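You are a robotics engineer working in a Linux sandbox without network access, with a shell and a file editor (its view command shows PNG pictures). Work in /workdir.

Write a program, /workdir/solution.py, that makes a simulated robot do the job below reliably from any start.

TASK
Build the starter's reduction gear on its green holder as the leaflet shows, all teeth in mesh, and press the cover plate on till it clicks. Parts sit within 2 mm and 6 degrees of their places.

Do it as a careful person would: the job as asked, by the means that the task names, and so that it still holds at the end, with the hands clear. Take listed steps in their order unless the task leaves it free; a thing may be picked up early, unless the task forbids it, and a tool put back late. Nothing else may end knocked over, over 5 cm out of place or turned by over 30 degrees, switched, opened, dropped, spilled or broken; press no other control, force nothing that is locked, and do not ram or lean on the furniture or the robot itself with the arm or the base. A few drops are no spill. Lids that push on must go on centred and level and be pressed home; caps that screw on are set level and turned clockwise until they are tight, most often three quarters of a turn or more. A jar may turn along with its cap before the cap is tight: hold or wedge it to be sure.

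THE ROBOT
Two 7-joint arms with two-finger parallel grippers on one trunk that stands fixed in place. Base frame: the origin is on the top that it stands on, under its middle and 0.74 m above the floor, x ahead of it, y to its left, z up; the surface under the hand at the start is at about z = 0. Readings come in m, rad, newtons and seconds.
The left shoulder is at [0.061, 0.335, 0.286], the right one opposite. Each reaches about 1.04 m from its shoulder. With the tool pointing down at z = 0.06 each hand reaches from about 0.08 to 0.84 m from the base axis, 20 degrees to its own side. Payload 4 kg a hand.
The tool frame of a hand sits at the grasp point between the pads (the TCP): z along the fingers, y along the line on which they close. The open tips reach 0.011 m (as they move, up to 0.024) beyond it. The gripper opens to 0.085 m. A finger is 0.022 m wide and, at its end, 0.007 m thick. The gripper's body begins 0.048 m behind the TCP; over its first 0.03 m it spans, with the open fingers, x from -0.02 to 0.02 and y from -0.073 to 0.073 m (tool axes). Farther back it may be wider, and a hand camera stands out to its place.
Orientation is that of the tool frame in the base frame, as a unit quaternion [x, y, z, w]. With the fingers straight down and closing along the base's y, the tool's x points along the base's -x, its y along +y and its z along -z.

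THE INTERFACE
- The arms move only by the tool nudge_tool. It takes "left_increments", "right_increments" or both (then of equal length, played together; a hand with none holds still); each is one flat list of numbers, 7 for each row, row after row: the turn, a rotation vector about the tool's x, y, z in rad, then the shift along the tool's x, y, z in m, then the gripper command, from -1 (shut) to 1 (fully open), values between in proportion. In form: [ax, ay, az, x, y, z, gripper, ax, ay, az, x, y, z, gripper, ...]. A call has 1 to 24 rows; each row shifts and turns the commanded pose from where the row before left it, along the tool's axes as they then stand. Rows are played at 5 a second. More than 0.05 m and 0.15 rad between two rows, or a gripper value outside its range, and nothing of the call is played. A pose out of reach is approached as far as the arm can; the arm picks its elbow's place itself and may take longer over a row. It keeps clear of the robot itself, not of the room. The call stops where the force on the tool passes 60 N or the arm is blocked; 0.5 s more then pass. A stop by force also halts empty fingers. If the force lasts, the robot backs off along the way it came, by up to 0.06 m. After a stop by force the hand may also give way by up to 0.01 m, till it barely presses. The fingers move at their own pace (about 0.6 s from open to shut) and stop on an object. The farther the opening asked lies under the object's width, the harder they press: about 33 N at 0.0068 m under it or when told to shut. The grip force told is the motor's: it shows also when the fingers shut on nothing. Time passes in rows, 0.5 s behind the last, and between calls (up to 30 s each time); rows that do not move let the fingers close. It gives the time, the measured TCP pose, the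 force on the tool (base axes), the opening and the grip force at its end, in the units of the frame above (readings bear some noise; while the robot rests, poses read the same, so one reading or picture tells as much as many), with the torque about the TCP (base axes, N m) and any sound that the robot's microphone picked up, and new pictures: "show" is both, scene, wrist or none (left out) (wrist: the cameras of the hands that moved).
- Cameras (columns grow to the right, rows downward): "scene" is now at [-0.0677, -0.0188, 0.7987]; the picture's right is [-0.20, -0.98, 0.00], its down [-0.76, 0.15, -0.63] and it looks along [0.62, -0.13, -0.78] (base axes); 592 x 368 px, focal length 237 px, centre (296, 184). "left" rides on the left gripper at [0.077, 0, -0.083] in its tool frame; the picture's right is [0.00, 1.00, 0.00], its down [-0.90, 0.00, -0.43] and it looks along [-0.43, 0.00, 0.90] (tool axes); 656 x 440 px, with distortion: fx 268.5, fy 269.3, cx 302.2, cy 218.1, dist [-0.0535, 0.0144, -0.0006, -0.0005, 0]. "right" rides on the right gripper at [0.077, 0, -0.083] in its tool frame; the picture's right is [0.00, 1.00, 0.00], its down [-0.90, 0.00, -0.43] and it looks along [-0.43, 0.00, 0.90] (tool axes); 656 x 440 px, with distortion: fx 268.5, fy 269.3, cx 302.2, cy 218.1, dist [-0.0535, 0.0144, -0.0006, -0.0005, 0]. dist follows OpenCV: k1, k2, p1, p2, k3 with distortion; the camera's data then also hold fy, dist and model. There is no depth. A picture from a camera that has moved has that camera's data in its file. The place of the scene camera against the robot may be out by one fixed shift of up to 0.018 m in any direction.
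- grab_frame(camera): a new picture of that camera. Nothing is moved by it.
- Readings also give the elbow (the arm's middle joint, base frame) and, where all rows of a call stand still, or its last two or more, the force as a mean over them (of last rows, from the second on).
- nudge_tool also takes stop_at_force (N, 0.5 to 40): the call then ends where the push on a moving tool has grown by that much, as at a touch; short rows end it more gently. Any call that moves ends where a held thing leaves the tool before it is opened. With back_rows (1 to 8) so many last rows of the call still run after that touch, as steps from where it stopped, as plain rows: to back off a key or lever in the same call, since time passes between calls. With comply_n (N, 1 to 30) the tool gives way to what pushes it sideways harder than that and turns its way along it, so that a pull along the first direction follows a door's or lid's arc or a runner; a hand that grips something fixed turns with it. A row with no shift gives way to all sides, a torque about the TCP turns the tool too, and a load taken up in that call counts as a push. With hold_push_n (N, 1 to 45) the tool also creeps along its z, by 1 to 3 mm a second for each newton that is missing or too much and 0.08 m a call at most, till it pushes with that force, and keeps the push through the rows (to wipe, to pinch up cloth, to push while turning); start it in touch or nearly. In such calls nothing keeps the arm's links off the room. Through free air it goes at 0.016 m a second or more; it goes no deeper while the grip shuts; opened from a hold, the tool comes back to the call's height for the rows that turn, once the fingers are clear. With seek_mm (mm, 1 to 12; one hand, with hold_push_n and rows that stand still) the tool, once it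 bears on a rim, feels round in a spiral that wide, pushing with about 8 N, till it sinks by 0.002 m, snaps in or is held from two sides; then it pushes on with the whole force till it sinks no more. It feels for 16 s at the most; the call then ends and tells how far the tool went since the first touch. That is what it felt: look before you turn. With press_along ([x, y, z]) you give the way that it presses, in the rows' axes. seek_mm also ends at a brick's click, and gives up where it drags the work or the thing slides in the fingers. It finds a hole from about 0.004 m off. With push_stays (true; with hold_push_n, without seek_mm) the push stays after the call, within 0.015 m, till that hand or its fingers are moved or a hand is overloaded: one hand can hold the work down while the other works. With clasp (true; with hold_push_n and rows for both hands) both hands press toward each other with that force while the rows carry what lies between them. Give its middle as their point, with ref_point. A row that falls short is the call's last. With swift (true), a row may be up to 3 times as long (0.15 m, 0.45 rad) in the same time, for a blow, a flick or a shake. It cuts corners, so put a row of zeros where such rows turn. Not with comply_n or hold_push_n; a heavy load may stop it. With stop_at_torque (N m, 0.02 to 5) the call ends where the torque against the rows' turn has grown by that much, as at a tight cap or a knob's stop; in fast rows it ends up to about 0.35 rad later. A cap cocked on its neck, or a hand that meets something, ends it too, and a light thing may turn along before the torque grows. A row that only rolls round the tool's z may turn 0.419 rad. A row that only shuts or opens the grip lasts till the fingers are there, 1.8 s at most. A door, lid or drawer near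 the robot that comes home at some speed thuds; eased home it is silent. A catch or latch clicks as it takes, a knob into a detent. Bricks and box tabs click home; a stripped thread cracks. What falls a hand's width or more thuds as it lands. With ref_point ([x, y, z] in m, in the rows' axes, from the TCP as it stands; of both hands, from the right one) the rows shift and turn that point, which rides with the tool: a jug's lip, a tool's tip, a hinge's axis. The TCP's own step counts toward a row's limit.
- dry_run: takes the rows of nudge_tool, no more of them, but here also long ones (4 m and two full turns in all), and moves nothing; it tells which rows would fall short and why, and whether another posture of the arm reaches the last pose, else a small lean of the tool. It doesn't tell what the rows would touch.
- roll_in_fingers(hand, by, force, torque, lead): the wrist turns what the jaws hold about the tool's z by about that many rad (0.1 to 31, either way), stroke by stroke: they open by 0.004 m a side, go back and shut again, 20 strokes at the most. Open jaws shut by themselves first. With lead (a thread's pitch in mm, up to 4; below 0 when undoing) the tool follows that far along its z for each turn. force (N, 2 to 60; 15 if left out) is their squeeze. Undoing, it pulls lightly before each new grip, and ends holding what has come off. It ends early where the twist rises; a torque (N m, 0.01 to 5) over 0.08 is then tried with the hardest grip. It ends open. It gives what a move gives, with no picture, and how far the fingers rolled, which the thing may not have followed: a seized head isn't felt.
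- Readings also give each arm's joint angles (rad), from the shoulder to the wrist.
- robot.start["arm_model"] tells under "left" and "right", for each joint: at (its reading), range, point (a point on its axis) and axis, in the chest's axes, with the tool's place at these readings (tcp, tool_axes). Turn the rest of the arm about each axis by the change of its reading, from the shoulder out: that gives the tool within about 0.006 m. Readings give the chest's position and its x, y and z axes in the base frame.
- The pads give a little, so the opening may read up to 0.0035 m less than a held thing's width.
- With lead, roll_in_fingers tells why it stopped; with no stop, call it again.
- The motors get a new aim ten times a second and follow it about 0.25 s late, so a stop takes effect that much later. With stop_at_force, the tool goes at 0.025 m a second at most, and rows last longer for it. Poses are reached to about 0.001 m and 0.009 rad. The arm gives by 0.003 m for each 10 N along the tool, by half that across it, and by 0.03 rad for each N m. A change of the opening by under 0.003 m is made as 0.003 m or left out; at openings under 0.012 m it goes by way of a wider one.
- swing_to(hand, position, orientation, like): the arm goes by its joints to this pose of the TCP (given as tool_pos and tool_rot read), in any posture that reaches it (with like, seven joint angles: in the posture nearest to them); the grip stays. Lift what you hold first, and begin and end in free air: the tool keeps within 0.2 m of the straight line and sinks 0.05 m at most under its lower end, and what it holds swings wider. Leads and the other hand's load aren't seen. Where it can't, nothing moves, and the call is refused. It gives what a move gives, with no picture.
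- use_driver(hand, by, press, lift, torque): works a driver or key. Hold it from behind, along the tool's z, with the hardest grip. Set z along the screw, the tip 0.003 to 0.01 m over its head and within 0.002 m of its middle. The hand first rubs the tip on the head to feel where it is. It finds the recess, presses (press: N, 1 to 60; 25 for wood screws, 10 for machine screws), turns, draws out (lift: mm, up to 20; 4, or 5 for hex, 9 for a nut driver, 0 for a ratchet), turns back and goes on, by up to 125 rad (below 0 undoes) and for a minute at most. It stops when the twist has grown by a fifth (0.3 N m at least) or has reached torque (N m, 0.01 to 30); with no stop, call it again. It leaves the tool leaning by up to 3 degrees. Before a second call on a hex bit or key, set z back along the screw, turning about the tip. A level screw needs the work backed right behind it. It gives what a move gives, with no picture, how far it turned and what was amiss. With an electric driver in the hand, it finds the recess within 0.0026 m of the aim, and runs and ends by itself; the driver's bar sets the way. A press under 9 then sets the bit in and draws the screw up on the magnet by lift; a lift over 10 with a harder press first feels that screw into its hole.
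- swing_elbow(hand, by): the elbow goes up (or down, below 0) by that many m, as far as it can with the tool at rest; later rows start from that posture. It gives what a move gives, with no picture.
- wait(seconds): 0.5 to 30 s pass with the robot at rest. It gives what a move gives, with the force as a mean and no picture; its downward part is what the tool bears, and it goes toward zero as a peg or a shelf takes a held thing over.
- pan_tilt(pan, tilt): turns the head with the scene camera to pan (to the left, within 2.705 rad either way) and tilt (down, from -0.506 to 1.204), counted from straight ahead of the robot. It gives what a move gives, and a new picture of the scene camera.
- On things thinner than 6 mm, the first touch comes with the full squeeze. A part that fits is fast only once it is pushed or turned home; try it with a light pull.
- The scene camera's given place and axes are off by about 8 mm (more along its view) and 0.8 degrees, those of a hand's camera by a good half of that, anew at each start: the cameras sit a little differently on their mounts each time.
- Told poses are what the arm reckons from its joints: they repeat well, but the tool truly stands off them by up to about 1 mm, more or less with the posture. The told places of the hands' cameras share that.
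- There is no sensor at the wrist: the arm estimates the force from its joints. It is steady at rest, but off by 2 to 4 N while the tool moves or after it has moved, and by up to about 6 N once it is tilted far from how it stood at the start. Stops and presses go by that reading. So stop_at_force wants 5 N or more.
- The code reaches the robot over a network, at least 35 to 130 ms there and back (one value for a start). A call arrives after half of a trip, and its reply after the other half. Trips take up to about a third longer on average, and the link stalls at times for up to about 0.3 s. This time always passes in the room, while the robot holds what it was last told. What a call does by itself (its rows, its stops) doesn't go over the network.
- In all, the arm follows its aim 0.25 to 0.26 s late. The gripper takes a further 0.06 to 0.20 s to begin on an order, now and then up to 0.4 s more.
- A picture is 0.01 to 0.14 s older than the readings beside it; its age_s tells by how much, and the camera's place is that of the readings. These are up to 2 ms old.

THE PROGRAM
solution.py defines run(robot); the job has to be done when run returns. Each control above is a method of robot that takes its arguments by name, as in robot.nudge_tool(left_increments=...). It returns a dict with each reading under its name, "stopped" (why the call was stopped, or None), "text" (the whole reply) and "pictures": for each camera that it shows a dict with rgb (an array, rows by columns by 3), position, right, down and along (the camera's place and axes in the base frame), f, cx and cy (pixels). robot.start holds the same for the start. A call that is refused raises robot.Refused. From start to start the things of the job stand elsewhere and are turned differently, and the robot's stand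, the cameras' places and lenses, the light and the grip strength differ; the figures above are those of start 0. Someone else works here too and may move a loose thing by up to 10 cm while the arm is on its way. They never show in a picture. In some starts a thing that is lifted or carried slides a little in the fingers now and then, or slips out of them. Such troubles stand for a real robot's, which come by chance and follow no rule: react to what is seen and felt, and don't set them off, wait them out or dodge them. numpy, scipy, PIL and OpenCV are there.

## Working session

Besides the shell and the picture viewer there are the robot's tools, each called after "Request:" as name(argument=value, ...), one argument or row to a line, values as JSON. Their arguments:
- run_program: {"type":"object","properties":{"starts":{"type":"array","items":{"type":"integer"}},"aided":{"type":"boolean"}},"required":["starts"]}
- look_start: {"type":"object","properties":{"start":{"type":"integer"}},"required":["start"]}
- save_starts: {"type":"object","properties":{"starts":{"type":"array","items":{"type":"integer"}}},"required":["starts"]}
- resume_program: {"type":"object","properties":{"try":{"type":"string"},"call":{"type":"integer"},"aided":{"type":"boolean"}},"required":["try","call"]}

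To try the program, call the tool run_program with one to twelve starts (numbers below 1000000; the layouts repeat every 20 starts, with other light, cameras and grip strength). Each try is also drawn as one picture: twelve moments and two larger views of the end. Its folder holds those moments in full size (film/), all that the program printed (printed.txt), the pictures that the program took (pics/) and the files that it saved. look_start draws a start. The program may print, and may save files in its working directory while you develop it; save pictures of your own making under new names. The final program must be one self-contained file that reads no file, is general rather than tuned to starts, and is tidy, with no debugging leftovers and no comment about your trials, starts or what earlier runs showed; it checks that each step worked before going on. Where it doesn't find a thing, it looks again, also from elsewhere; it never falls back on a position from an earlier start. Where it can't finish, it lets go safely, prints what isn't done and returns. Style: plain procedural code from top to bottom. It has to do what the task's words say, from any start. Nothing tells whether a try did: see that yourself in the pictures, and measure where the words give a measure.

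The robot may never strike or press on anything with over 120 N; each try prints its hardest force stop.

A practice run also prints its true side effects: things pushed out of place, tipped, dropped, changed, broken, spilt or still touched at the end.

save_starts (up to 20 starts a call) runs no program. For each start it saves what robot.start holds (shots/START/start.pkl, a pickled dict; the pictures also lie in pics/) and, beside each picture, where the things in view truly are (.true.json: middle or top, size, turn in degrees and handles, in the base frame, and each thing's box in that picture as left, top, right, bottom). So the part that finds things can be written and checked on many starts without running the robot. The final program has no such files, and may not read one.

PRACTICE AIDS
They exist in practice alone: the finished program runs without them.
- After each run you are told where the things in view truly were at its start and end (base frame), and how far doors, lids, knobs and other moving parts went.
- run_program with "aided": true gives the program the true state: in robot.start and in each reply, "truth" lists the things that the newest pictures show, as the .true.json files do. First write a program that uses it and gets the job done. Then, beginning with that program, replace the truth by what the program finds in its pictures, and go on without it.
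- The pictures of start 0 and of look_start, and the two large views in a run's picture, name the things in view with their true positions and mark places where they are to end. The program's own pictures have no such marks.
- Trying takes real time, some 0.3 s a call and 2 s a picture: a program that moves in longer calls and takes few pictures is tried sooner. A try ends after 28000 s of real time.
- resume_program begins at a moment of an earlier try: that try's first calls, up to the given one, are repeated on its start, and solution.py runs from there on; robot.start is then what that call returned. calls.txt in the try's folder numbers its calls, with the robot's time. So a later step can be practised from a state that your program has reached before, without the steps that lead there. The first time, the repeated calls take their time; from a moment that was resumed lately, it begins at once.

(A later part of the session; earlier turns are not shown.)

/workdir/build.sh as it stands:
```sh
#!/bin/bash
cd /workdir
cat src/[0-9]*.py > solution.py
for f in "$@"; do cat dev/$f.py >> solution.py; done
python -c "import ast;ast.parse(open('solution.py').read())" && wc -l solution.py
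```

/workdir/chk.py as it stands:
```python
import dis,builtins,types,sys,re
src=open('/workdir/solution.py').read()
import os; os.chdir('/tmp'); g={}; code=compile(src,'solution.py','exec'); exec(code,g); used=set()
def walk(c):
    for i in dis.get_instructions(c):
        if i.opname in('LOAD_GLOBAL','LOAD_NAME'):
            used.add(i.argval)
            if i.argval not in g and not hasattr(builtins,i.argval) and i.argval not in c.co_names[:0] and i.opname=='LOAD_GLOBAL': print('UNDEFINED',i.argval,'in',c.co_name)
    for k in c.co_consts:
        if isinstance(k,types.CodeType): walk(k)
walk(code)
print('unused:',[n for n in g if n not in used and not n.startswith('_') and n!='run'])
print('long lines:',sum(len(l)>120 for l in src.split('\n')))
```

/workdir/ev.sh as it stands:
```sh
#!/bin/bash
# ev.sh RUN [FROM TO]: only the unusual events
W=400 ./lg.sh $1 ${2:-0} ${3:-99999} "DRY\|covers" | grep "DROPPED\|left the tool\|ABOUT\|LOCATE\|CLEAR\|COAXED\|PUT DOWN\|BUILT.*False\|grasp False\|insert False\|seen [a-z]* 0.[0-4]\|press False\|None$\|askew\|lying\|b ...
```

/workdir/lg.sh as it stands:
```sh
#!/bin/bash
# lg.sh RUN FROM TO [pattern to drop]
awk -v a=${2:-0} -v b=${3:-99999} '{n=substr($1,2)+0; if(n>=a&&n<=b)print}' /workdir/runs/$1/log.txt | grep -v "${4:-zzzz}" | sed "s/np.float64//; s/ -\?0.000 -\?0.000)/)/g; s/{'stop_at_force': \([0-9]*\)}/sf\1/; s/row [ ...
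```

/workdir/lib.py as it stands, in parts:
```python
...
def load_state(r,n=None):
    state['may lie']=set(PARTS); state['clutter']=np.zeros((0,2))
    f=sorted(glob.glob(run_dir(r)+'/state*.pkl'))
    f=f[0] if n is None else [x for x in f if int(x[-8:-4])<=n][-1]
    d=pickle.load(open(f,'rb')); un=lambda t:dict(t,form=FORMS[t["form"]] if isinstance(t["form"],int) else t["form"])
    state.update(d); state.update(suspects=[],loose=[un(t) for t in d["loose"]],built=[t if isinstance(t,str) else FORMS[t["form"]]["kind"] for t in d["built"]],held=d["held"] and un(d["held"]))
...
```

```bash
cd /workdir && sed -i "s/state\['may lie'\]=set(PARTS); state\['clutter'\]=np.zeros((0,2))/state['may lie']=set(PARTS); state['clutter']=np.zeros((0,2)); state['failed grips']=[]/" lib.py && cat dev/resume.py && ./build.sh && python chk.py; for k in case carrier sun ring; do python t52.py $k; done; cat t53.py; cat t45.py
```

```text
def _unview(v):
    v=dict(v); v['rgb']=cv2.imdecode(v['png'],1)
    v['tones']=cv2.GaussianBlur(16*np.sqrt(v['rgb'].astype(np.float32)+8),(0,0),0.6)
    return tinted(masked(v))
def _resume(robot):
    _,path,*more=min((l.split() for l in open('/workdir/resume.txt')),key=lambda l:abs(float(l[0])-robot.start['time']))
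    d=pickle.load(open(path,'rb')); un=lambda t:dict(t,form=FORMS[t['form']] if isinstance(t['form'],int) else t['form'])
    begin(robot); CALLS[0]=d['calls']
    state.update(d); state.update(loose=[un(t) for t in d['loose']],built=[t if isinstance(t,str) else FORMS[t['form']]['kind'] for t in d['built']],held=d['held'] and un(d['held']))
    if more and more[0]=='about': look_about(missing()[0],np.array([float(more[1]),float(more[2])]))
    elif more:
        V={v['n']:v for v in pickle.load(open(path[:-13]+'views.pkl','rb'))}; kind=missing()[0]
        if clear_gear(kind,[_unview(V[int(n)]) for n in more],False): state['built'].append(kind)
    build(); leave_off(); report()
_run=_resume
1929 solution.py
unused: []
long lines: 0
case []
470 options
(349.3 37.0 120.3 | -2.142 -0.103 0.000) 8.0 room 30.7 let go 244 from the gear, z 24 t 0.9
(344.1 12.7 123.5 | -1.433 -0.161 -0.097) 8.0 room 30.7 let go 244 from the gear, z 24 t 0.8
(346.5 31.6 120.5 | -1.963 -0.231 -0.027) 8.0 room 30.7 let go 245 from the gear, z 24 t 0.9
(349.1 36.8 120.1 | -2.142 -0.217 0.000) 8.0 room 30.7 let go 244 from the gear, z 24 t 0.9
(390.2 -19.0 127.9 | -2.826 0.088 0.097) 8.0 room 32.8 let go 229 from the gear, z 24 t 0.9
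(417.9 29.7 119.9 | -1.130 0.231 -0.133) 8.0 room 30.7 let go 244 from the gear, z 24 t 0.9
carrier ['case']
3673 options
(377.1 9.9 129.8 | -3.142 0.027 0.000) 11.7 room 18.8 let go 274 from the gear, z 57 t 0.9
(380.0 9.9 129.5 | -3.142 0.027 0.000) 11.7 room 18.8 let go 274 from the gear, z 60 t 0.9
(378.4 12.6 127.4 | -3.129 -0.099 0.173) 11.7 room 18.7 let go 276 from the gear, z 57 t 0.8
(379.3 12.9 128.9 | -3.101 0.060 0.172) 11.7 room 18.7 let go 273 from the gear, z 60 t 0.8
(378.5 3.4 129.5 | -0.069 -0.019 0.344) 11.7 room 18.7 let go 272 from the gear, z 58 t 0.8
(379.2 6.7 129.6 | -0.041 -0.065 0.172) 11.7 room 18.7 let go 272 from the gear, z 58 t 1.4
sun ['case', 'carrier', 'damper', 'damper', 'damper', 'ring', 'bush', 'bush', 'bush', 'planet', 'planet']
2642 options
(356.6 20.0 119.3 | -3.142 0.819 0.000) 17.2 room 18.7 let go 225 from the gear, z 24 t 1.5
(345.6 16.5 121.0 | -3.143 0.008 -0.175) 11.7 room 19.2 let go 224 from the gear, z 16 t 1.4
(341.9 20.0 123.4 | -3.142 0.583 0.000) 11.7 room 18.7 let go 225 from the gear, z 22 t 1.5
(337.3 20.0 122.1 | -3.142 0.829 0.000) 11.7 room 18.7 let go 225 from the gear, z 18 t 1.5
(355.7 20.0 122.0 | -3.142 0.694 0.000) 17.2 room 18.7 let go 225 from the gear, z 22 t 1.4
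(368.3 20.0 123.7 | -0.000 -0.221 0.000) 17.2 room 18.7 let go 283 from the gear, z 25 t 1.5
ring ['case', 'carrier', 'damper', 'damper', 'damper']
323 options
(355.5 11.4 108.1 | -0.840 0.025 0.000) 70.3 room 20.6 let go 262 from the gear, z 8 t 0.8
(363.2 -23.3 119.6 | -3.284 -0.836 0.000) 6.3 room 18.7 let go 223 from the gear, z 8 t 0.8
(328.2 -6.0 122.2 | -3.982 0.649 0.000) 6.3 room 18.7 let go 205 from the gear, z 8 t 0.8
(390.1 13.0 120.7 | -4.331 -0.792 0.000) 6.3 room 18.7 let go 229 from the gear, z 8 t 0.8
(348.3 42.3 120.8 | 0.556 0.788 0.000) 6.3 room 18.7 let go 262 from the gear, z 8 t 0.8
(352.5 9.8 110.6 | -3.109 -0.258 0.000) 70.3 room 19.9 let go 267 from the gear, z 8 t 0.8
from lib import *
import lib
class Mock:
    Refused=RuntimeError
    def dry_run(s,**k): return {'text':'every row is in reach'}
for run,n in [('045_start212',120)]+[(r,0) for r in sorted(glob.glob('runs/043_*'))]:
    run=run.split('/')[-1]
    load_state(run,n or None); state['robot']=Mock(); state['trail']={h:[] for h in HANDS}
    state['loose']=[t for t in state['loose'] if t['form']['kind']!='case']
    points=obstacles()
    out=[]
    for X,Y in ((range(-190,101,35),range(-280,281,35)),(range(-225,101,25),range(-400,401,25))):
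        spots=[by_holder(x,y) for x in X for y in Y]
        gaps=np.array([distance(points[points[:,2]<SKY],xy) for xy in spots])
        out.append([(gaps>g).sum() for g in (70,80,93,110)])
    print(run,'size %.0f'%extent('case'),np.array(out).tolist(),len(state['loose']))
# any non-kit thing that moved during a run
import pickle,glob,sys,numpy as np
KIT={'gear case','planet carrier','gear damper','ring gear','planet bush','planet gear','sun gear','cover plate'}
def truths(v):
    t=v.get('truth') or []
    if isinstance(t,dict): t=[x for l in t.values() for x in (l['things'] if isinstance(l,dict) else l)]
    return t
for pat in sys.argv[1:]:
  for d in sorted(glob.glob(f'runs/{pat}*')):
    try: V=pickle.load(open(d+'/views.pkl','rb'))
    except Exception as e: print(d,'no views'); continue
    first={}; out=[]
    counts={}
    for v in V:
        c={}
        for t in truths(v): c[t['name']]=c.get(t['name'],0)+1
        for k in c: counts[k]=max(counts.get(k,0),c[k])
    for v in V:
        for t in truths(v):
            if t['name'] in KIT or counts[t['name']]>1: continue
            c=np.array(t['centre'])*1000
            if t['name'] in first and np.linalg.norm(first[t['name']][0]-c)>2.5: out.append(f"{t['name']} {first[t['name']][1]}->{v['n']} by {np.round(c-first[t['name']][0])}")
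            first[t['name']]=(c,v['n'])
    print(d,out[:6])
```

```bash
cd /workdir && cp -r src src_046 && ./build.sh log drop
```

```text
2034 solution.py
```

Request:
run_program(
  starts=[232,233,234,235,236,237,238,239,240,241,242,243],
  aided=true,
)

```text
start 232: the program ran to its end; ended at 1251 s after 691 calls; force stops 0; side effects: none; picture: runs/046_start232/film.png
truly, at the start (base frame, m): gear case middle [0.11, -0.013, 0.022], turned -178.0 degrees; planet carrier middle [0.058, 0.128, 0.04], turned 115.0 degrees; ring gear middle [0.215, 0.251, 0.007], turned -40.0 degrees; sun gear middle [0.383, 0.193, 0.08], turned -91.0 degrees; planet bush middle [0.378, -0.046, 0.006], turned -119.0 degrees; planet gear middle [0.33, 0.07, 0.006], turned -26.0 degrees; gear damper middle [0.331, -0.287, 0.007], turned 136.0 degrees; planet gear middle [0.161, -0.213, 0.006], turned 0.0 degrees; planet bush middle [0.292, -0.341, 0.006], turned 128.0 degrees; planet gear middle [0.17, -0.347, 0.006], turned 44.0 degrees; cover plate middle [0.309, -0.187, 0.007], turned -53.0 degrees; gear leaflet middle [0.53, 0.029, 0.133], turned -89.0 degrees; wooden shaft block middle [0.384, 0.233, 0.032], turned -91.0 degrees
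truly, at the end (base frame, m): gear case middle [0.264, -0.04, 0.07], turned -90.0 degrees; planet carrier middle [0.258, -0.039, 0.051], turned 111.0 degrees; ring gear middle [0.253, -0.04, 0.085], turned -90.0 degrees; sun gear middle [0.258, -0.039, 0.094], turned -90.0 degrees; gear damper middle [0.279, -0.002, 0.085], turned -120.0 degrees; gear damper middle [0.215, -0.04, 0.085], turned -180.0 degrees; gear damper middle [0.279, -0.077, 0.085], turned 119.0 degrees; cover plate middle [0.257, -0.04, 0.099], turned -56.0 degrees; large bearing middle [0.247, 0.625, 0.006], turned -90.0 degrees; small bearing middle [0.252, 0.56, 0.004], turned -90.0 degrees; brush box middle [0.25, 0.488, 0.01], turned -75.0 degrees; small rectifier middle [0.364, 0.577, 0.01], turned -80.0 degrees; orange t-shirt middle [0.242, -0.945, 0.002], its own corners (two of the hem, then the upper outer ends) [[0.003, -1.319, 0.002], [0.5, -1.305, 0.002], [0.599, -0.753, 0.001], [-0.125, -0.772, 0.001]], the middle of its top edge [0.234, -0.631, 0.002], 100% lying open; terminal bush middle [0.197, 0.44, 0.012], turned -90.0 degrees; blue regulator middle [0.252, 0.421, 0.01], turned -102.0 degrees; alternator leaflet middle [0.53, 0.775, 0.133], turned -90.0 degrees
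The gear is built and its cover has clicked on.

start 233: the program ran to its end; ended at 1834 s after 998 calls; force stops 0; side effects: none; picture: runs/046_start233/film.png
truly, at the start (base frame, m): gear case middle [0.267, 0.235, 0.022], turned 81.0 degrees; planet carrier middle [0.454, 0.155, 0.04], turned 43.0 degrees; ring gear middle [0.325, 0.406, 0.007], turned 162.0 degrees; sun gear middle [0.455, 0.251, 0.08], turned -85.0 degrees; gear damper middle [0.42, -0.025, 0.007], turned -1.0 degrees; planet bush middle [0.192, -0.097, 0.006], turned 125.0 degrees; planet gear middle [0.2, 0.075, 0.006], turned -14.0 degrees; planet bush middle [0.468, 0.067, 0.006], turned -153.0 degrees; planet gear middle [0.444, -0.134, 0.006], turned 81.0 degrees; gear damper middle [0.37, -0.291, 0.007], turned 64.0 degrees; planet bush middle [0.326, -0.064, 0.006], turned 85.0 degrees; planet gear middle [0.388, -0.074, 0.006], turned -111.0 degrees; cover plate middle [0.248, -0.273, 0.007], turned 84.0 degrees; wooden shaft block middle [0.45, 0.29, 0.032], turned -85.0 degrees; gear leaflet middle [0.631, 0.06, 0.133], turned -90.0 degrees; end cover middle [0.462, 0.535, 0.024], turned -100.0 degrees
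truly, at the end (base frame, m): gear case middle [0.364, 0.06, 0.07], turned -90.0 degrees; ring gear middle [0.36, 0.065, 0.085], turned 150.0 degrees; sun gear middle [0.357, 0.06, 0.094], turned -74.0 degrees; gear damper middle [0.379, 0.023, 0.085], turned -60.0 degrees; planet bush middle [0.169, -0.15, 0.006], turned 76.0 degrees; gear damper middle [0.379, 0.097, 0.085], turned 60.0 degrees; planet gear middle [0.353, 0.078, 0.083], turned 73.0 degrees; gear damper middle [0.314, 0.06, 0.085], turned -180.0 degrees; cover plate middle [0.357, 0.06, 0.099], turned 90.0 degrees; bearing sleeve middle [0.277, 0.725, 0.005], turned -90.0 degrees; housing nut middle [0.292, 0.67, 0.006], turned -90.0 degrees; housing nut middle [0.297, 0.625, 0.006], turned -90.0 degrees; large bearing middle [0.347, 0.725, 0.006], turned -90.0 degrees; small bearing middle [0.352, 0.66, 0.004], turned -90.0 degrees; terminal bush middle [0.297, 0.54, 0.012], turned -90.0 degrees; brush box middle [0.35, 0.588, 0.01], turned -75.0 degrees
The gear is built and its cover has clicked on.

start 234: the program ran to its end; ended at 935 s after 579 calls; force stops 0; side effects: none; picture: runs/046_start234/film.png
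truly, at the start (base frame, m): gear case middle [0.365, 0.177, 0.022], turned -81.0 degrees; planet carrier middle [0.299, 0.065, 0.04], turned -138.0 degrees; ring gear middle [0.387, 0.34, 0.007], turned -145.0 degrees; sun gear middle [0.486, 0.157, 0.08], turned -87.0 degrees; gear damper middle [0.498, -0.069, 0.007], turned 88.0 degrees; planet gear middle [0.226, -0.048, 0.006], turned 102.0 degrees; gear damper middle [0.265, -0.162, 0.007], turned 173.0 degrees; planet bush middle [0.241, -0.299, 0.006], turned -120.0 degrees; planet gear middle [0.447, -0.18, 0.006], turned 138.0 degrees; gear damper middle [0.239, -0.011, 0.007], turned -112.0 degrees; planet gear middle [0.226, -0.187, 0.006], turned -144.0 degrees; cover plate middle [0.436, -0.285, 0.007], turned 163.0 degrees; wooden shaft block middle [0.483, 0.196, 0.032], turned -87.0 degrees; gear leaflet middle [0.631, 0.01, 0.133], turned -90.0 degrees; end cover middle [0.462, 0.485, 0.024], turned -100.0 degrees
truly, at the end (base frame, m): gear case middle [0.365, 0.01, 0.07], turned -90.0 degrees; planet carrier middle [0.357, 0.011, 0.051], turned -146.0 degrees; ring gear middle [0.36, 0.014, 0.085], turned 149.0 degrees; sun gear middle [0.357, 0.011, 0.094], turned -84.0 degrees; gear damper middle [0.379, 0.047, 0.085], turned 60.0 degrees; planet bush middle [0.366, 0.028, 0.083], turned 21.0 degrees; planet gear middle [0.339, 0.01, 0.083], turned 109.0 degrees; gear damper middle [0.379, -0.027, 0.085], turned 119.0 degrees; planet bush middle [0.339, 0.01, 0.083], turned -122.0 degrees; planet gear middle [0.365, 0.028, 0.083], turned 136.0 degrees; gear damper middle [0.315, 0.01, 0.085], turned 0.0 degrees; planet bush middle [0.368, -0.005, 0.083], turned -8.0 degrees; planet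 gear middle [0.368, -0.006, 0.083], turned -152.0 degrees; cover plate middle [0.358, 0.01, 0.099], turned 167.0 degrees; bearing sleeve middle [0.277, 0.675, 0.005], turned -90.0 degrees; large bearing middle [0.347, 0.675, 0.006], turned -90.0 degrees
The gear is built and its cover has clicked on.

start 235: the program ran to its end; ended at 2007 s after 1021 calls; force stops 0; side effects: none; picture: runs/046_start235/film.png
truly, at the start (base frame, m): gear case middle [0.22, 0.168, 0.022], turned 146.0 degrees; planet carrier middle [0.457, 0.267, 0.041], turned -132.0 degrees; ring gear middle [0.284, 0.354, 0.007], turned -15.0 degrees; sun gear middle [0.416, 0.2, 0.08], turned -91.0 degrees; gear damper middle [0.356, 0.177, 0.007], turned -133.0 degrees; planet gear middle [0.218, -0.152, 0.006], turned -10.0 degrees; gear damper middle [0.401, -0.056, 0.007], turned -163.0 degrees; planet bush middle [0.421, -0.115, 0.006], turned 102.0 degrees; planet gear middle [0.52, -0.234, 0.006], turned 109.0 degrees; gear damper middle [0.317, -0.145, 0.007], turned 17.0 degrees; planet bush middle [0.462, 0.044, 0.006], turned -117.0 degrees; planet gear middle [0.335, -0.21, 0.006], turned 113.0 degrees; cover plate middle [0.418, -0.194, 0.007], turned -98.0 degrees; gear leaflet middle [0.622, 0.076, 0.133], turned -90.0 degrees; wooden shaft block middle [0.416, 0.239, 0.032], turned -91.0 degrees
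truly, at the end (base frame, m): gear case middle [0.364, 0.061, 0.07], turned -90.0 degrees; ring gear middle [0.36, 0.056, 0.085], turned 30.0 degrees; sun gear middle [0.357, 0.061, 0.094], turned -97.0 degrees; gear damper middle [0.379, 0.024, 0.085], turned -60.0 degrees; gear damper middle [0.379, 0.098, 0.085], turned 61.0 degrees; planet gear middle [0.363, 0.043, 0.083], turned 114.0 degrees; gear damper middle [0.314, 0.06, 0.085], turned 0.0 degrees; cover plate middle [0.357, 0.061, 0.099], turned -112.0 degrees; large bearing middle [0.347, 0.725, 0.006], turned -90.0 degrees; small bearing middle [0.352, 0.66, 0.004], turned -90.0 degrees; terminal bush middle [0.297, 0.54, 0.012], turned -90.0 degrees; brush box middle [0.35, 0.588, 0.01], turned -75.0 degrees; orange t-shirt middle [0.342, -0.845, 0.002], its own corners (two of the hem, then the upper outer ends) [[0.103, -1.218, 0.002], [0.6, -1.205, 0.002], [0.699, -0.653, 0.001], [-0.025, -0.672, 0.001]], the middle of its top edge [0.334, -0.531, 0.002], 100% lying open; blue regulator middle [0.352, 0.521, 0.01], turned -102.0 degrees; small rectifier middle [0.464, 0.677, 0.01], turned -80.0 degrees; end cover middle [0.462, 0.535, 0.024], turned -100.0 degrees
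The gear is built and its cover has clicked on.

start 236: the program ran to its end; ended at 1273 s after 730 calls; force stops 0; side effects: none; picture: runs/046_start236/film.png
truly, at the start (base frame, m): gear case middle [0.216, 0.182, 0.022], turned -152.0 degrees; planet carrier middle [0.448, 0.259, 0.04], turned -76.0 degrees; ring gear middle [0.224, 0.016, 0.007], turned 167.0 degrees; sun gear middle [0.353, 0.154, 0.08], turned -88.0 degrees; gear damper middle [0.282, -0.114, 0.007], turned 127.0 degrees; planet bush middle [0.476, -0.371, 0.006], turned -18.0 degrees; planet gear middle [0.459, 0.105, 0.006], turned -94.0 degrees; gear damper middle [0.316, -0.317, 0.007], turned 83.0 degrees; planet bush middle [0.26, -0.15, 0.006], turned -98.0 degrees; gear damper middle [0.499, -0.025, 0.007], turned -72.0 degrees; planet gear middle [0.503, 0.049, 0.006], turned 39.0 degrees; cover plate middle [0.394, -0.166, 0.007], turned -90.0 degrees; end cover middle [0.462, 0.435, 0.024], turned -100.0 degrees; gear leaflet middle [0.631, -0.04, 0.133], turned -90.0 degrees; blue regulator middle [0.352, 0.421, 0.01], turned -102.0 degrees; brush box middle [0.35, 0.488, 0.01], turned -75.0 degrees
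truly, at the end (base frame, m): gear case middle [0.364, -0.04, 0.07], turned -90.0 degrees; planet carrier middle [0.357, -0.04, 0.051], turned -87.0 degrees; ring gear middle [0.36, -0.036, 0.085], turned 150.0 degrees; sun gear middle [0.357, -0.04, 0.094], turned 113.0 degrees; gear damper middle [0.314, -0.04, 0.085], turned -180.0 degrees; planet bush middle [0.346, -0.024, 0.083], turned -23.0 degrees; planet gear middle [0.375, -0.039, 0.083], turned -98.0 degrees; gear damper middle [0.379, -0.077, 0.085], turned 120.0 degrees; planet bush middle [0.375, -0.039, 0.083], turned -99.0 degrees; planet gear middle [0.347, -0.057, 0.083], turned 173.0 degrees; gear damper middle [0.378, -0.003, 0.085], turned 60.0 degrees; planet bush middle [0.348, -0.057, 0.083], turned -106.0 degrees; planet gear middle [0.346, -0.024, 0.083], turned 41.0 degrees; cover plate middle [0.357, -0.04, 0.099], turned -86.0 degrees; bearing sleeve middle [0.277, 0.625, 0.005], turned -90.0 degrees; large bearing middle [0.347, 0.625, 0.006], turned -90.0 degrees
The gear is built and its cover has clicked on.

start 237: the program ran to its end; ended at 1178 s after 669 calls; force stops 0; side effects: none; picture: runs/046_start237/film.png
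truly, at the start (base frame, m): gear case middle [0.296, 0.196, 0.022], turned -54.0 degrees; planet carrier middle [0.292, 0.113, 0.018], turned -122.0 degrees; ring gear middle [0.191, 0.044, 0.007], turned -8.0 degrees; sun gear middle [0.425, 0.262, 0.08], turned -100.0 degrees; gear damper middle [0.215, -0.072, 0.007], turned 158.0 degrees; planet bush middle [0.301, -0.337, 0.006], turned -143.0 degrees; planet gear middle [0.445, -0.184, 0.006], turned 22.0 degrees; gear damper middle [0.426, -0.234, 0.007], turned 41.0 degrees; planet bush middle [0.348, -0.097, 0.006], turned 18.0 degrees; planet gear middle [0.356, -0.162, 0.006], turned -149.0 degrees; gear damper middle [0.296, -0.165, 0.007], turned -137.0 degrees; planet bush middle [0.249, -0.069, 0.006], turned -19.0 degrees; planet gear middle [0.216, -0.282, 0.006], turned 75.0 degrees; cover plate middle [0.155, -0.195, 0.007], turned -20.0 degrees; gear leaflet middle [0.631, 0.01, 0.133], turned -90.0 degrees; wooden shaft block middle [0.432, 0.301, 0.032], turned -100.0 degrees
truly, at the end (base frame, m): gear case middle [0.364, 0.01, 0.07], turned -90.0 degrees; ring gear middle [0.36, 0.006, 0.085], turned 30.0 degrees; sun gear middle [0.357, 0.01, 0.094], turned -104.0 degrees; gear damper middle [0.314, 0.01, 0.085], turned -179.0 degrees; planet gear middle [0.365, 0.026, 0.083], turned 23.0 degrees; gear damper middle [0.378, -0.027, 0.085], turned 120.0 degrees; gear damper middle [0.379, 0.048, 0.085], turned -120.0 degrees; cover plate middle [0.357, 0.01, 0.099], turned -15.0 degrees; bearing sleeve middle [0.277, 0.675, 0.005], turned -90.0 degrees; large bearing middle [0.347, 0.675, 0.006], turned -90.0 degrees; small bearing middle [0.352, 0.61, 0.004], turned -90.0 degrees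; brush box middle [0.35, 0.538, 0.01], turned -75.0 degrees; terminal bush middle [0.297, 0.49, 0.012], turned -90.0 degrees; orange t-shirt middle [0.342, -0.895, 0.002], its own corners (two of the hem, then the upper outer ends) [[0.103, -1.268, 0.002], [0.6, -1.255, 0.002], [0.699, -0.703, 0.001], [-0.025, -0.722, 0.001]], the middle of its top edge [0.334, -0.581, 0.002], 100% lying open; blue regulator middle [0.352, 0.471, 0.01], turned -102.0 degrees; small rectifier middle [0.464, 0.627, 0.01], turned -80.0 degrees
The gear is built and its cover has clicked on.

start 238: the program ran to its end; ended at 1214 s after 666 calls; force stops 0; side effects: none; picture: runs/046_start238/film.png
truly, at the start (base frame, m): gear case middle [0.404, 0.206, 0.022], turned 167.0 degrees; planet carrier middle [0.34, 0.434, 0.04], turned 177.0 degrees; ring gear middle [0.613, 0.242, 0.007], turned 40.0 degrees; sun gear middle [0.498, 0.1, 0.08], turned -127.0 degrees; gear damper middle [0.248, 0.208, 0.007], turned -83.0 degrees; planet gear middle [0.292, -0.078, 0.006], turned -142.0 degrees; gear damper middle [0.215, 0.151, 0.007], turned -74.0 degrees; planet bush middle [0.197, -0.171, 0.006], turned 9.0 degrees; planet gear middle [0.226, -0.104, 0.006], turned 180.0 degrees; planet gear middle [0.406, -0.003, 0.006], turned -55.0 degrees; cover plate middle [-0.025, 0.182, 0.007], turned -122.0 degrees; gear leaflet middle [0.487, -0.119, 0.133], turned -134.0 degrees; wooden shaft block middle [0.522, 0.132, 0.032], turned -127.0 degrees
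truly, at the end (base frame, m): gear case middle [0.3, 0.068, 0.07], turned -135.0 degrees; planet carrier middle [0.295, 0.074, 0.051], turned 169.0 degrees; ring gear middle [0.3, 0.075, 0.085], turned 106.0 degrees; gear damper middle [0.337, 0.085, 0.085], turned 15.0 degrees; planet gear middle [0.313, 0.08, 0.083], turned -160.0 degrees; gear damper middle [0.264, 0.103, 0.085], turned -45.0 degrees; planet bush middle [0.281, 0.086, 0.083], turned 9.0 degrees; gear damper middle [0.284, 0.032, 0.085], turned 75.0 degrees; planet bush middle [0.313, 0.08, 0.083], turned -11.0 degrees; planet gear middle [0.281, 0.086, 0.083], turned -57.0 degrees; cover plate middle [0.295, 0.073, 0.099], turned -118.0 degrees; blue regulator middle [0.617, 0.402, 0.01], turned -147.0 degrees; brush box middle [0.664, 0.451, 0.01], turned -120.0 degrees; gear leaflet middle [0.487, -0.119, 0.133], turned -134.0 degrees; bearing sleeve middle [0.709, 0.599, 0.005], turned -135.0 degrees; end cover middle [0.705, 0.334, 0.024], turned -145.0 degrees
The gear is built and its cover has clicked on.

start 239: the program ran to its end; ended at 1380 s after 641 calls; force stops 0; side effects: none; picture: runs/046_start239/film.png
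truly, at the start (base frame, m): gear case middle [0.242, 0.164, 0.022], turned -30.0 degrees; planet carrier middle [0.467, 0.132, 0.04], turned 39.0 degrees; ring gear middle [0.265, 0.312, 0.007], turned 15.0 degrees; sun gear middle [0.444, 0.221, 0.08], turned -84.0 degrees; gear damper middle [0.386, 0.12, 0.007], turned 160.0 degrees; planet bush middle [0.382, -0.319, 0.006], turned 104.0 degrees; planet gear middle [0.267, -0.081, 0.006], turned 101.0 degrees; gear damper middle [0.316, -0.104, 0.007], turned -140.0 degrees; planet bush middle [0.474, -0.042, 0.006], turned -114.0 degrees; planet gear middle [0.108, -0.034, 0.006], turned -121.0 degrees; gear damper middle [0.395, -0.217, 0.007], turned 127.0 degrees; planet bush middle [0.308, -0.152, 0.006], turned -74.0 degrees; planet gear middle [0.215, -0.021, 0.006], turned 68.0 degrees; cover plate middle [0.43, -0.128, 0.007], turned 146.0 degrees; wooden shaft block middle [0.439, 0.26, 0.032], turned -84.0 degrees; end cover middle [0.462, 0.485, 0.024], turned -100.0 degrees
truly, at the end (base frame, m): gear case middle [0.364, 0.01, 0.07], turned -90.0 degrees; planet carrier middle [0.357, 0.009, 0.051], turned 32.0 degrees; ring gear middle [0.359, 0.005, 0.087], turned -151.0 degrees; sun gear middle [0.444, 0.221, 0.08], turned -84.0 degrees; planet gear middle [0.267, -0.081, 0.006], turned 101.0 degrees; planet gear middle [0.108, -0.034, 0.006], turned -121.0 degrees; planet gear middle [0.215, -0.021, 0.006], turned 68.0 degrees; cover plate middle [0.43, -0.128, 0.007], turned 146.0 degrees; bearing sleeve middle [0.277, 0.675, 0.005], turned -90.0 degrees; housing nut middle [0.245, 0.615, 0.006], turned -90.0 degrees; housing nut middle [0.292, 0.62, 0.006], turned -90.0 degrees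; housing nut middle [0.249, 0.57, 0.006], turned -90.0 degrees; large bearing middle [0.347, 0.675, 0.006], turned -90.0 degrees; housing nut middle [0.297, 0.575, 0.006], turned -90.0 degrees; small bearing middle [0.352, 0.61, 0.004], turned -90.0 degrees; brush box middle [0.35, 0.538, 0.01], turned -75.0 degrees
Not done. Still to be built in: ring, bush, bush, bush, planet, planet, planet, sun, cover.

start 240: the program ran to its end; ended at 1092 s after 660 calls; force stops 0; side effects: none; picture: runs/046_start240/film.png
truly, at the start (base frame, m): gear case middle [0.328, 0.108, 0.022], turned -125.0 degrees; planet carrier middle [0.504, 0.296, 0.04], turned 7.0 degrees; ring gear middle [0.463, 0.056, 0.007], turned -96.0 degrees; sun gear middle [0.463, 0.144, 0.08], turned -95.0 degrees; gear damper middle [0.201, 0.079, 0.007], turned -158.0 degrees; planet bush middle [0.37, -0.158, 0.006], turned -1.0 degrees; planet gear middle [0.467, -0.048, 0.006], turned 75.0 degrees; gear damper middle [0.227, -0.09, 0.007], turned -13.0 degrees; planet bush middle [0.322, -0.183, 0.006], turned -165.0 degrees; planet gear middle [0.243, -0.255, 0.006], turned -161.0 degrees; gear damper middle [0.26, -0.311, 0.007], turned 170.0 degrees; planet bush middle [0.193, -0.181, 0.006], turned -75.0 degrees; planet gear middle [0.406, -0.19, 0.006], turned 170.0 degrees; cover plate middle [0.462, -0.367, 0.007], turned -30.0 degrees; wooden shaft block middle [0.466, 0.184, 0.032], turned -95.0 degrees; gear leaflet middle [0.625, -0.002, 0.133], turned -91.0 degrees
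truly, at the end (base frame, m): gear case middle [0.364, -0.04, 0.07], turned -90.0 degrees; sun gear middle [0.358, -0.04, 0.094], turned -90.0 degrees; cover plate middle [0.357, -0.04, 0.099], turned -1.0 degrees; bearing sleeve middle [0.277, 0.625, 0.005], turned -90.0 degrees; housing nut middle [0.245, 0.565, 0.006], turned -90.0 degrees; housing nut middle [0.292, 0.57, 0.006], turned -90.0 degrees; large bearing middle [0.347, 0.625, 0.006], turned -90.0 degrees; housing nut middle [0.249, 0.52, 0.006], turned -90.0 degrees; housing nut middle [0.297, 0.525, 0.006], turned -90.0 degrees; small bearing middle [0.352, 0.56, 0.004], turned -90.0 degrees; terminal nut middle [0.247, 0.455, 0.005], turned -90.0 degrees; brush box middle [0.35, 0.488, 0.01], turned -75.0 degrees; drive end housing middle [0.297, 0.977, 0.05], turned -82.0 degrees; terminal bush middle [0.297, 0.44, 0.012], turned -90.0 degrees; orange t-shirt middle [0.342, -0.945, 0.002], its own corners (two of the hem, then the upper outer ends) [[0.103, -1.318, 0.002], [0.6, -1.305, 0.002], [0.699, -0.753, 0.001], [-0.025, -0.772, 0.001]], the middle of its top edge [0.334, -0.631, 0.002], 100% lying open; terminal cap middle [0.257, 0.4, 0.008], turned -90.0 degrees
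The gear is built and its cover has clicked on.

start 241: the program ran to its end; ended at 1268 s after 726 calls; force stops 0; side effects: none; picture: runs/046_start241/film.png
truly, at the start (base frame, m): gear case middle [0.18, 0.183, 0.022], turned 150.0 degrees; planet carrier middle [0.212, -0.004, 0.04], turned 59.0 degrees; ring gear middle [0.321, 0.269, 0.007], turned -98.0 degrees; sun gear middle [0.462, 0.161, 0.08], turned -91.0 degrees; gear damper middle [0.339, 0.166, 0.007], turned 83.0 degrees; planet bush middle [0.309, 0.092, 0.006], turned 163.0 degrees; planet gear middle [0.227, -0.251, 0.006], turned 38.0 degrees; gear damper middle [0.477, -0.059, 0.007], turned -94.0 degrees; planet bush middle [0.289, -0.289, 0.006], turned 58.0 degrees; planet gear middle [0.356, -0.137, 0.006], turned 19.0 degrees; gear damper middle [0.226, -0.085, 0.007], turned -13.0 degrees; planet bush middle [0.455, -0.231, 0.006], turned 30.0 degrees; planet gear middle [0.311, -0.202, 0.006], turned -24.0 degrees; cover plate middle [0.409, -0.369, 0.007], turned 88.0 degrees; wooden shaft block middle [0.462, 0.2, 0.032], turned -91.0 degrees; gear leaflet middle [0.619, -0.023, 0.133], turned -94.0 degrees
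truly, at the end (base frame, m): gear case middle [0.364, -0.04, 0.07], turned -90.0 degrees; ring gear middle [0.36, -0.036, 0.085], turned 150.0 degrees; sun gear middle [0.357, -0.04, 0.094], turned -128.0 degrees; gear damper middle [0.314, -0.04, 0.085], turned 0.0 degrees; gear damper middle [0.378, -0.077, 0.085], turned -60.0 degrees; gear damper middle [0.379, -0.003, 0.085], turned 60.0 degrees; cover plate middle [0.357, -0.04, 0.099], turned 83.0 degrees; bearing sleeve middle [0.277, 0.625, 0.005], turned -90.0 degrees; large bearing middle [0.347, 0.625, 0.006], turned -90.0 degrees; small bearing middle [0.352, 0.56, 0.004], turned -90.0 degrees; brush box middle [0.35, 0.488, 0.01], turned -75.0 degrees; terminal bush middle [0.297, 0.44, 0.012], turned -90.0 degrees; orange t-shirt middle [0.342, -0.945, 0.002], its own corners (two of the hem, then the upper outer ends) [[0.103, -1.318, 0.002], [0.6, -1.305, 0.002], [0.699, -0.753, 0.001], [-0.025, -0.772, 0.001]], the middle of its top edge [0.334, -0.631, 0.002], 100% lying open; terminal cap middle [0.257, 0.4, 0.008], turned -90.0 degrees; small rectifier middle [0.464, 0.577, 0.01], turned -80.0 degrees; blue regulator middle [0.352, 0.421, 0.01], turned -102.0 degrees
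The gear is built and its cover has clicked on.

start 242: the program ran to its end; ended at 855 s after 545 calls; force stops 0; side effects: none; picture: runs/046_start242/film.png
truly, at the start (base frame, m): gear case middle [0.2, 0.2, 0.022], turned 123.0 degrees; planet carrier middle [0.432, 0.046, 0.04], turned -109.0 degrees; ring gear middle [0.304, 0.353, 0.007], turned -180.0 degrees; sun gear middle [0.418, 0.166, 0.08], turned -55.0 degrees; planet gear middle [0.054, -0.067, 0.006], turned 136.0 degrees; planet gear middle [0.094, -0.184, 0.006], turned 122.0 degrees; gear damper middle [0.275, 0.103, 0.007], turned -57.0 degrees; planet gear middle [0.309, -0.2, 0.006], turned 85.0 degrees; cover plate middle [0.41, -0.168, 0.007], turned -71.0 degrees; gear leaflet middle [0.581, 0.001, 0.133], turned -89.0 degrees; wooden shaft block middle [0.395, 0.198, 0.032], turned -55.0 degrees
truly, at the end (base frame, m): gear case middle [0.314, 0.01, 0.07], turned -90.0 degrees; planet carrier middle [0.307, 0.01, 0.051], turned -109.0 degrees; ring gear middle [0.31, 0.015, 0.085], turned 151.0 degrees; sun gear middle [0.307, 0.01, 0.094], turned -53.0 degrees; gear damper middle [0.264, 0.01, 0.085], turned -180.0 degrees; gear damper middle [0.329, -0.027, 0.085], turned -60.0 degrees; gear damper middle [0.329, 0.048, 0.085], turned -120.0 degrees; cover plate middle [0.307, 0.01, 0.099], turned -70.0 degrees; bearing sleeve middle [0.227, 0.675, 0.005], turned -90.0 degrees; large bearing middle [0.297, 0.675, 0.006], turned -90.0 degrees; small bearing middle [0.302, 0.61, 0.004], turned -90.0 degrees; brush box middle [0.3, 0.538, 0.01], turned -75.0 degrees; terminal bush middle [0.247, 0.49, 0.012], turned -90.0 degrees; orange t-shirt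 middle [0.292, -0.895, 0.002], its own corners (two of the hem, then the upper outer ends) [[0.053, -1.268, 0.002], [0.55, -1.255, 0.002], [0.649, -0.703, 0.001], [-0.075, -0.722, 0.001]], the middle of its top edge [0.284, -0.581, 0.002], 100% lying open; small rectifier middle [0.414, 0.627, 0.01], turned -80.0 degrees; blue regulator middle [0.302, 0.471, 0.01], turned -102.0 degrees
The gear is built and its cover has clicked on.

start 243: the program ran to its end; ended at 850 s after 543 calls; force stops 0; side effects: none; picture: runs/046_start243/film.png
truly, at the start (base frame, m): gear case middle [0.263, 0.201, 0.022], turned -47.0 degrees; planet carrier middle [0.485, 0.06, 0.04], turned 80.0 degrees; ring gear middle [0.28, 0.367, 0.007], turned -83.0 degrees; sun gear middle [0.473, 0.227, 0.08], turned -82.0 degrees; planet gear middle [0.263, -0.073, 0.006], turned 106.0 degrees; gear damper middle [0.266, -0.167, 0.007], turned 96.0 degrees; planet bush middle [0.432, 0.096, 0.006], turned 92.0 degrees; planet gear middle [0.382, 0.107, 0.006], turned 179.0 degrees; planet bush middle [0.474, -0.09, 0.006], turned -41.0 degrees; planet gear middle [0.26, 0.021, 0.006], turned -136.0 degrees; cover plate middle [0.397, -0.195, 0.007], turned 132.0 degrees; gear leaflet middle [0.632, 0.041, 0.133], turned -90.0 degrees; end cover middle [0.462, 0.485, 0.024], turned -100.0 degrees; wooden shaft block middle [0.467, 0.266, 0.032], turned -82.0 degrees; blue regulator middle [0.352, 0.47, 0.01], turned -102.0 degrees; brush box middle [0.35, 0.538, 0.01], turned -75.0 degrees
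truly, at the end (base frame, m): gear case middle [0.364, 0.01, 0.07], turned -90.0 degrees; planet carrier middle [0.357, 0.01, 0.051], turned 66.0 degrees; ring gear middle [0.352, 0.01, 0.085], turned -90.0 degrees; sun gear middle [0.358, 0.01, 0.094], turned -91.0 degrees; gear damper middle [0.379, 0.047, 0.085], turned -119.0 degrees; gear damper middle [0.379, -0.027, 0.085], turned 119.0 degrees; gear damper middle [0.314, 0.01, 0.085], turned -180.0 degrees; cover plate middle [0.357, 0.01, 0.099], turned 128.0 degrees; bearing sleeve middle [0.277, 0.675, 0.005], turned -90.0 degrees; large bearing middle [0.347, 0.675, 0.006], turned -90.0 degrees; small bearing middle [0.352, 0.61, 0.004], turned -90.0 degrees; brush box middle [0.35, 0.538, 0.01], turned -75.0 degrees; terminal bush middle [0.297, 0.49, 0.012], turned -90.0 degrees; orange t-shirt middle [0.342, -0.895, 0.002], its own corners (two of the hem, then the upper outer ends) [[0.103, -1.269, 0.002], [0.6, -1.256, 0.002], [0.699, -0.703, 0.001], [-0.025, -0.722, 0.001]], the middle of its top edge [0.333, -0.582, 0.002], 100% lying open; terminal cap middle [0.257, 0.45, 0.008], turned -90.0 degrees; blue regulator middle [0.352, 0.47, 0.01], turned -102.0 degrees
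The gear is built and its cover has clicked on.
```

```bash
cd /workdir; for r in 232 233 234 235 236 237 238 239 240 241 242 243; do echo "== $r: $(grep -h DROPPED runs/046_start$r/log.txt | awk '{print $1,$4,$5}' | tr '\n' ';')"; done; W=170 ./ev.sh 046_start233 | tail -n 120
```

```text
== 232: [647 cover seat;
== 233: [104 carrier seat;[275 ring seat;[337 bush seat;[962 cover grasp;
== 234: [119 carrier grasp;[402 planet grasp;
== 235: [70 case grasp;[111 carrier seat;[218 damper seat;[388 ring seat;[978 cover seat;
== 236: [168 damper grasp;[314 bush grasp;[462 planet grasp;[590 sun seat;[688 cover grasp;
== 237: [107 carrier seat;[511 planet seat;
== 238: [68 case seat;[564 sun seat;[625 cover seat;
== 239: [75 case seat;
== 240: [74 case seat;[165 damper grasp;[352 bush seat;[615 cover seat;
== 241: [300 ring seat;[351 bush seat;[483 planet seat;[597 sun seat;[678 cover seat;
== 242: [73 case seat;[380 planet grasp;
== 243: [434 planet seat;
[104] DROPPED carrier seat (405 107 189 | -1.644) w 44.0
[112] LOCATE carrier 0.05 [346.67 79.81 37.59] tilt 20 TRUE []
[112] CLEAR False
[117] ABOUT (405 107 189 | -1.644) carrier(454,155)0.84 suspects 
[215] revisit damper (162 63 -0 | 2.393) -> (damper-blank, (161 67 0 | 2.453), (0.57))
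[216] choose damper-blank (right, (153 73 29 | -0.688 -0.800 0.000), 2, 15.2, 27.2, deep 6.5)
[221] grasp False w 27 None
[223] revisit damper-blank (161 67 0 | 2.453) -> (damper, (158 64 0 | 2.406), (0.73))
[275] DROPPED ring seat (345 187 134 | 3.216) w 62.4
[286] LOCATE ring 0.08 [344.39 87.95 93.55] tilt 108 TRUE []
[286] CLEAR False
[291] ABOUT (345 187 134 | 3.216) ring(345,222)0.91 suspects 
[337] DROPPED bush seat (254 -44 142 | -3.489) w 3.2
[344] ABOUT (254 -44 142 | -3.489) bush(468,66)0.89 bush(326,-64)0.99 bush(193,-97)0.98 suspects 
[367] press False 
[375] LOCATE bush 0.73 [376.84 59.38 82.46] tilt 5 TRUE [([0.376, 0.06, 0.083], 0)]
[376] choose bush-askew (right, (370 61 109 | -3.129 -0.101 0.094), 1, (11.0), np.float64(16.8), deep 4.2)
[393] PUT DOWN [242.61 210.24 7.81]
[398] ABOUT (242 210 7 | ) bush(468,66)0.89 bush(193,-97)0.98 bush(243,211)0.99 suspects 
[404] LOCATE bush 0.02 [317.88 116.26 107.62] tilt 85 TRUE []
[404] CLEAR False
[409] ABOUT (376 59 132 | -1.047) bush(193,-97)0.98 bush(243,211)0.99 bush(469,67)0.97 suspects 
[469] press False 
[477] LOCATE bush 0.76 [350.81 77.76 82.18] tilt 3 TRUE [([0.376, 0.057, 0.083], 0), ([0.351, 0.078, 0.083], 0)]
[478] choose bush-askew (right, (355 69 106 | -1.140 0.037 -0.029), 1, (11.0), np.float64(16.8), deep 5.9)
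[494] PUT DOWN [167 240.25 7.65]
[498] ABOUT (167 240 7 | ) bush(193,-97)0.98 bush(169,241)0.98 suspects 
[504] LOCATE bush 0.10 [384.16 61.64 82.15] tilt 66 TRUE [([0.376, 0.058, 0.083], 0)]
[504] CLEAR False
[510] ABOUT (351 77 135 | -1.047) bush(193,-97)0.98 bush(169,241)0.98 suspects 
[536] press False 
[544] LOCATE bush 0.75 [350.58 78 82.09] tilt 4 TRUE [([0.351, 0.078, 0.083], 0), ([0.376, 0.058, 0.083], 0)]
[545] choose bush-askew (right, (355 71 107 | -1.155 -0.018 -0.067), 1, (11.0), np.float64(17.5), deep 4.9)
[561] PUT DOWN [168.34 -30.06 8.03]
[566] ABOUT (168 -30 8 | ) bush(169,241)0.98 bush(169,-30)0.97 bush-lying(428,224)0.53 suspects 
[572] LOCATE bush 0.11 [382.63 61.76 80 ] tilt 65 TRUE [([0.376, 0.058, 0.083], 0)]
[572] CLEAR False
[578] ABOUT (350 77 135 | -0.698) bush(169,241)0.98 bush(169,-30)0.97 bush-lying(428,224)0.53 suspects 
[600] press False 
[608] LOCATE bush 0.76 [350 78 81.75] tilt 5 TRUE [([0.351, 0.078, 0.083], 0), ([0.376, 0.058, 0.083], 0)]
[617] COAXED
[623] LOCATE bush 0.79 [351.32 77.27 81.91] tilt 3 TRUE [([0.351, 0.077, 0.083], 0), ([0.376, 0.057, 0.083], 0)]
[624] choose bush-askew (right, (354 68 105 | -1.286 0.032 -0.033), 1, (11.0), np.float64(18.2), deep 5.9)
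[640] PUT DOWN [317.61 210.26 7.63]
[645] ABOUT (317 210 7 | ) bush(169,241)0.98 bush-lying(428,224)0.53 bush(319,211)0.99 suspects 
[651] LOCATE bush 0.48 [376.75 55.43 81.74] tilt 12 TRUE [([0.376, 0.056, 0.083], 0)]
[652] choose bush-askew (right, (369 61 108 | -3.307 -0.007 0.180), 1, (11.0), np.float64(14.5), deep 2.8)
[668] PUT DOWN [242.58 -59.71 7.65]
[673] ABOUT (242 -59 7 | ) bush(169,241)0.98 bush-lying(428,224)0.53 bush(319,211)0.99 bush(242,-57)0.98 suspects 
[679] LOCATE bush 0.05 [311.25 8.79 87 ] tilt 49 TRUE []
[679] CLEAR False
[685] ABOUT (350 78 132 | -0.696) bush(169,241)0.98 bush-lying(428,224)0.53 bush(319,211)0.99 bush(242,-57)0.98 suspects 
[710] press False 
[718] LOCATE bush 0.74 [351.47 77.74 82.02] tilt 3 TRUE [([0.352, 0.078, 0.083], 0)]
[722] choose bush-askew (left, (355 71 108 | 1.900 0.072 0.053), 1, (11.0), np.float64(20.8), deep 4.6)
[738] PUT DOWN [ 167.92 -149.86 7.25]
[743] ABOUT (167 -149 7 | ) bush(169,241)0.98 bush-lying(428,224)0.53 bush(242,-57)0.98 bush(169,-150)0.98 suspects 
[753] LOCATE bush 0.05 [316.74 14.42 94.13] tilt 44 TRUE []
[753] CLEAR False
[759] ABOUT (353 79 135 | -0.694) bush(169,241)0.98 bush-lying(428,224)0.53 bush(242,-57)0.98 bush(169,-150)0.98 suspects (110,-4)0.61 (98,-14)0.61 (113,-11)0.61
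[962] DROPPED cover grasp (248 -273 130 | 1.739) w 23.6
[969] ABOUT (248 -273 130 | 1.739) cover(248,-272)0.81 suspects 
```

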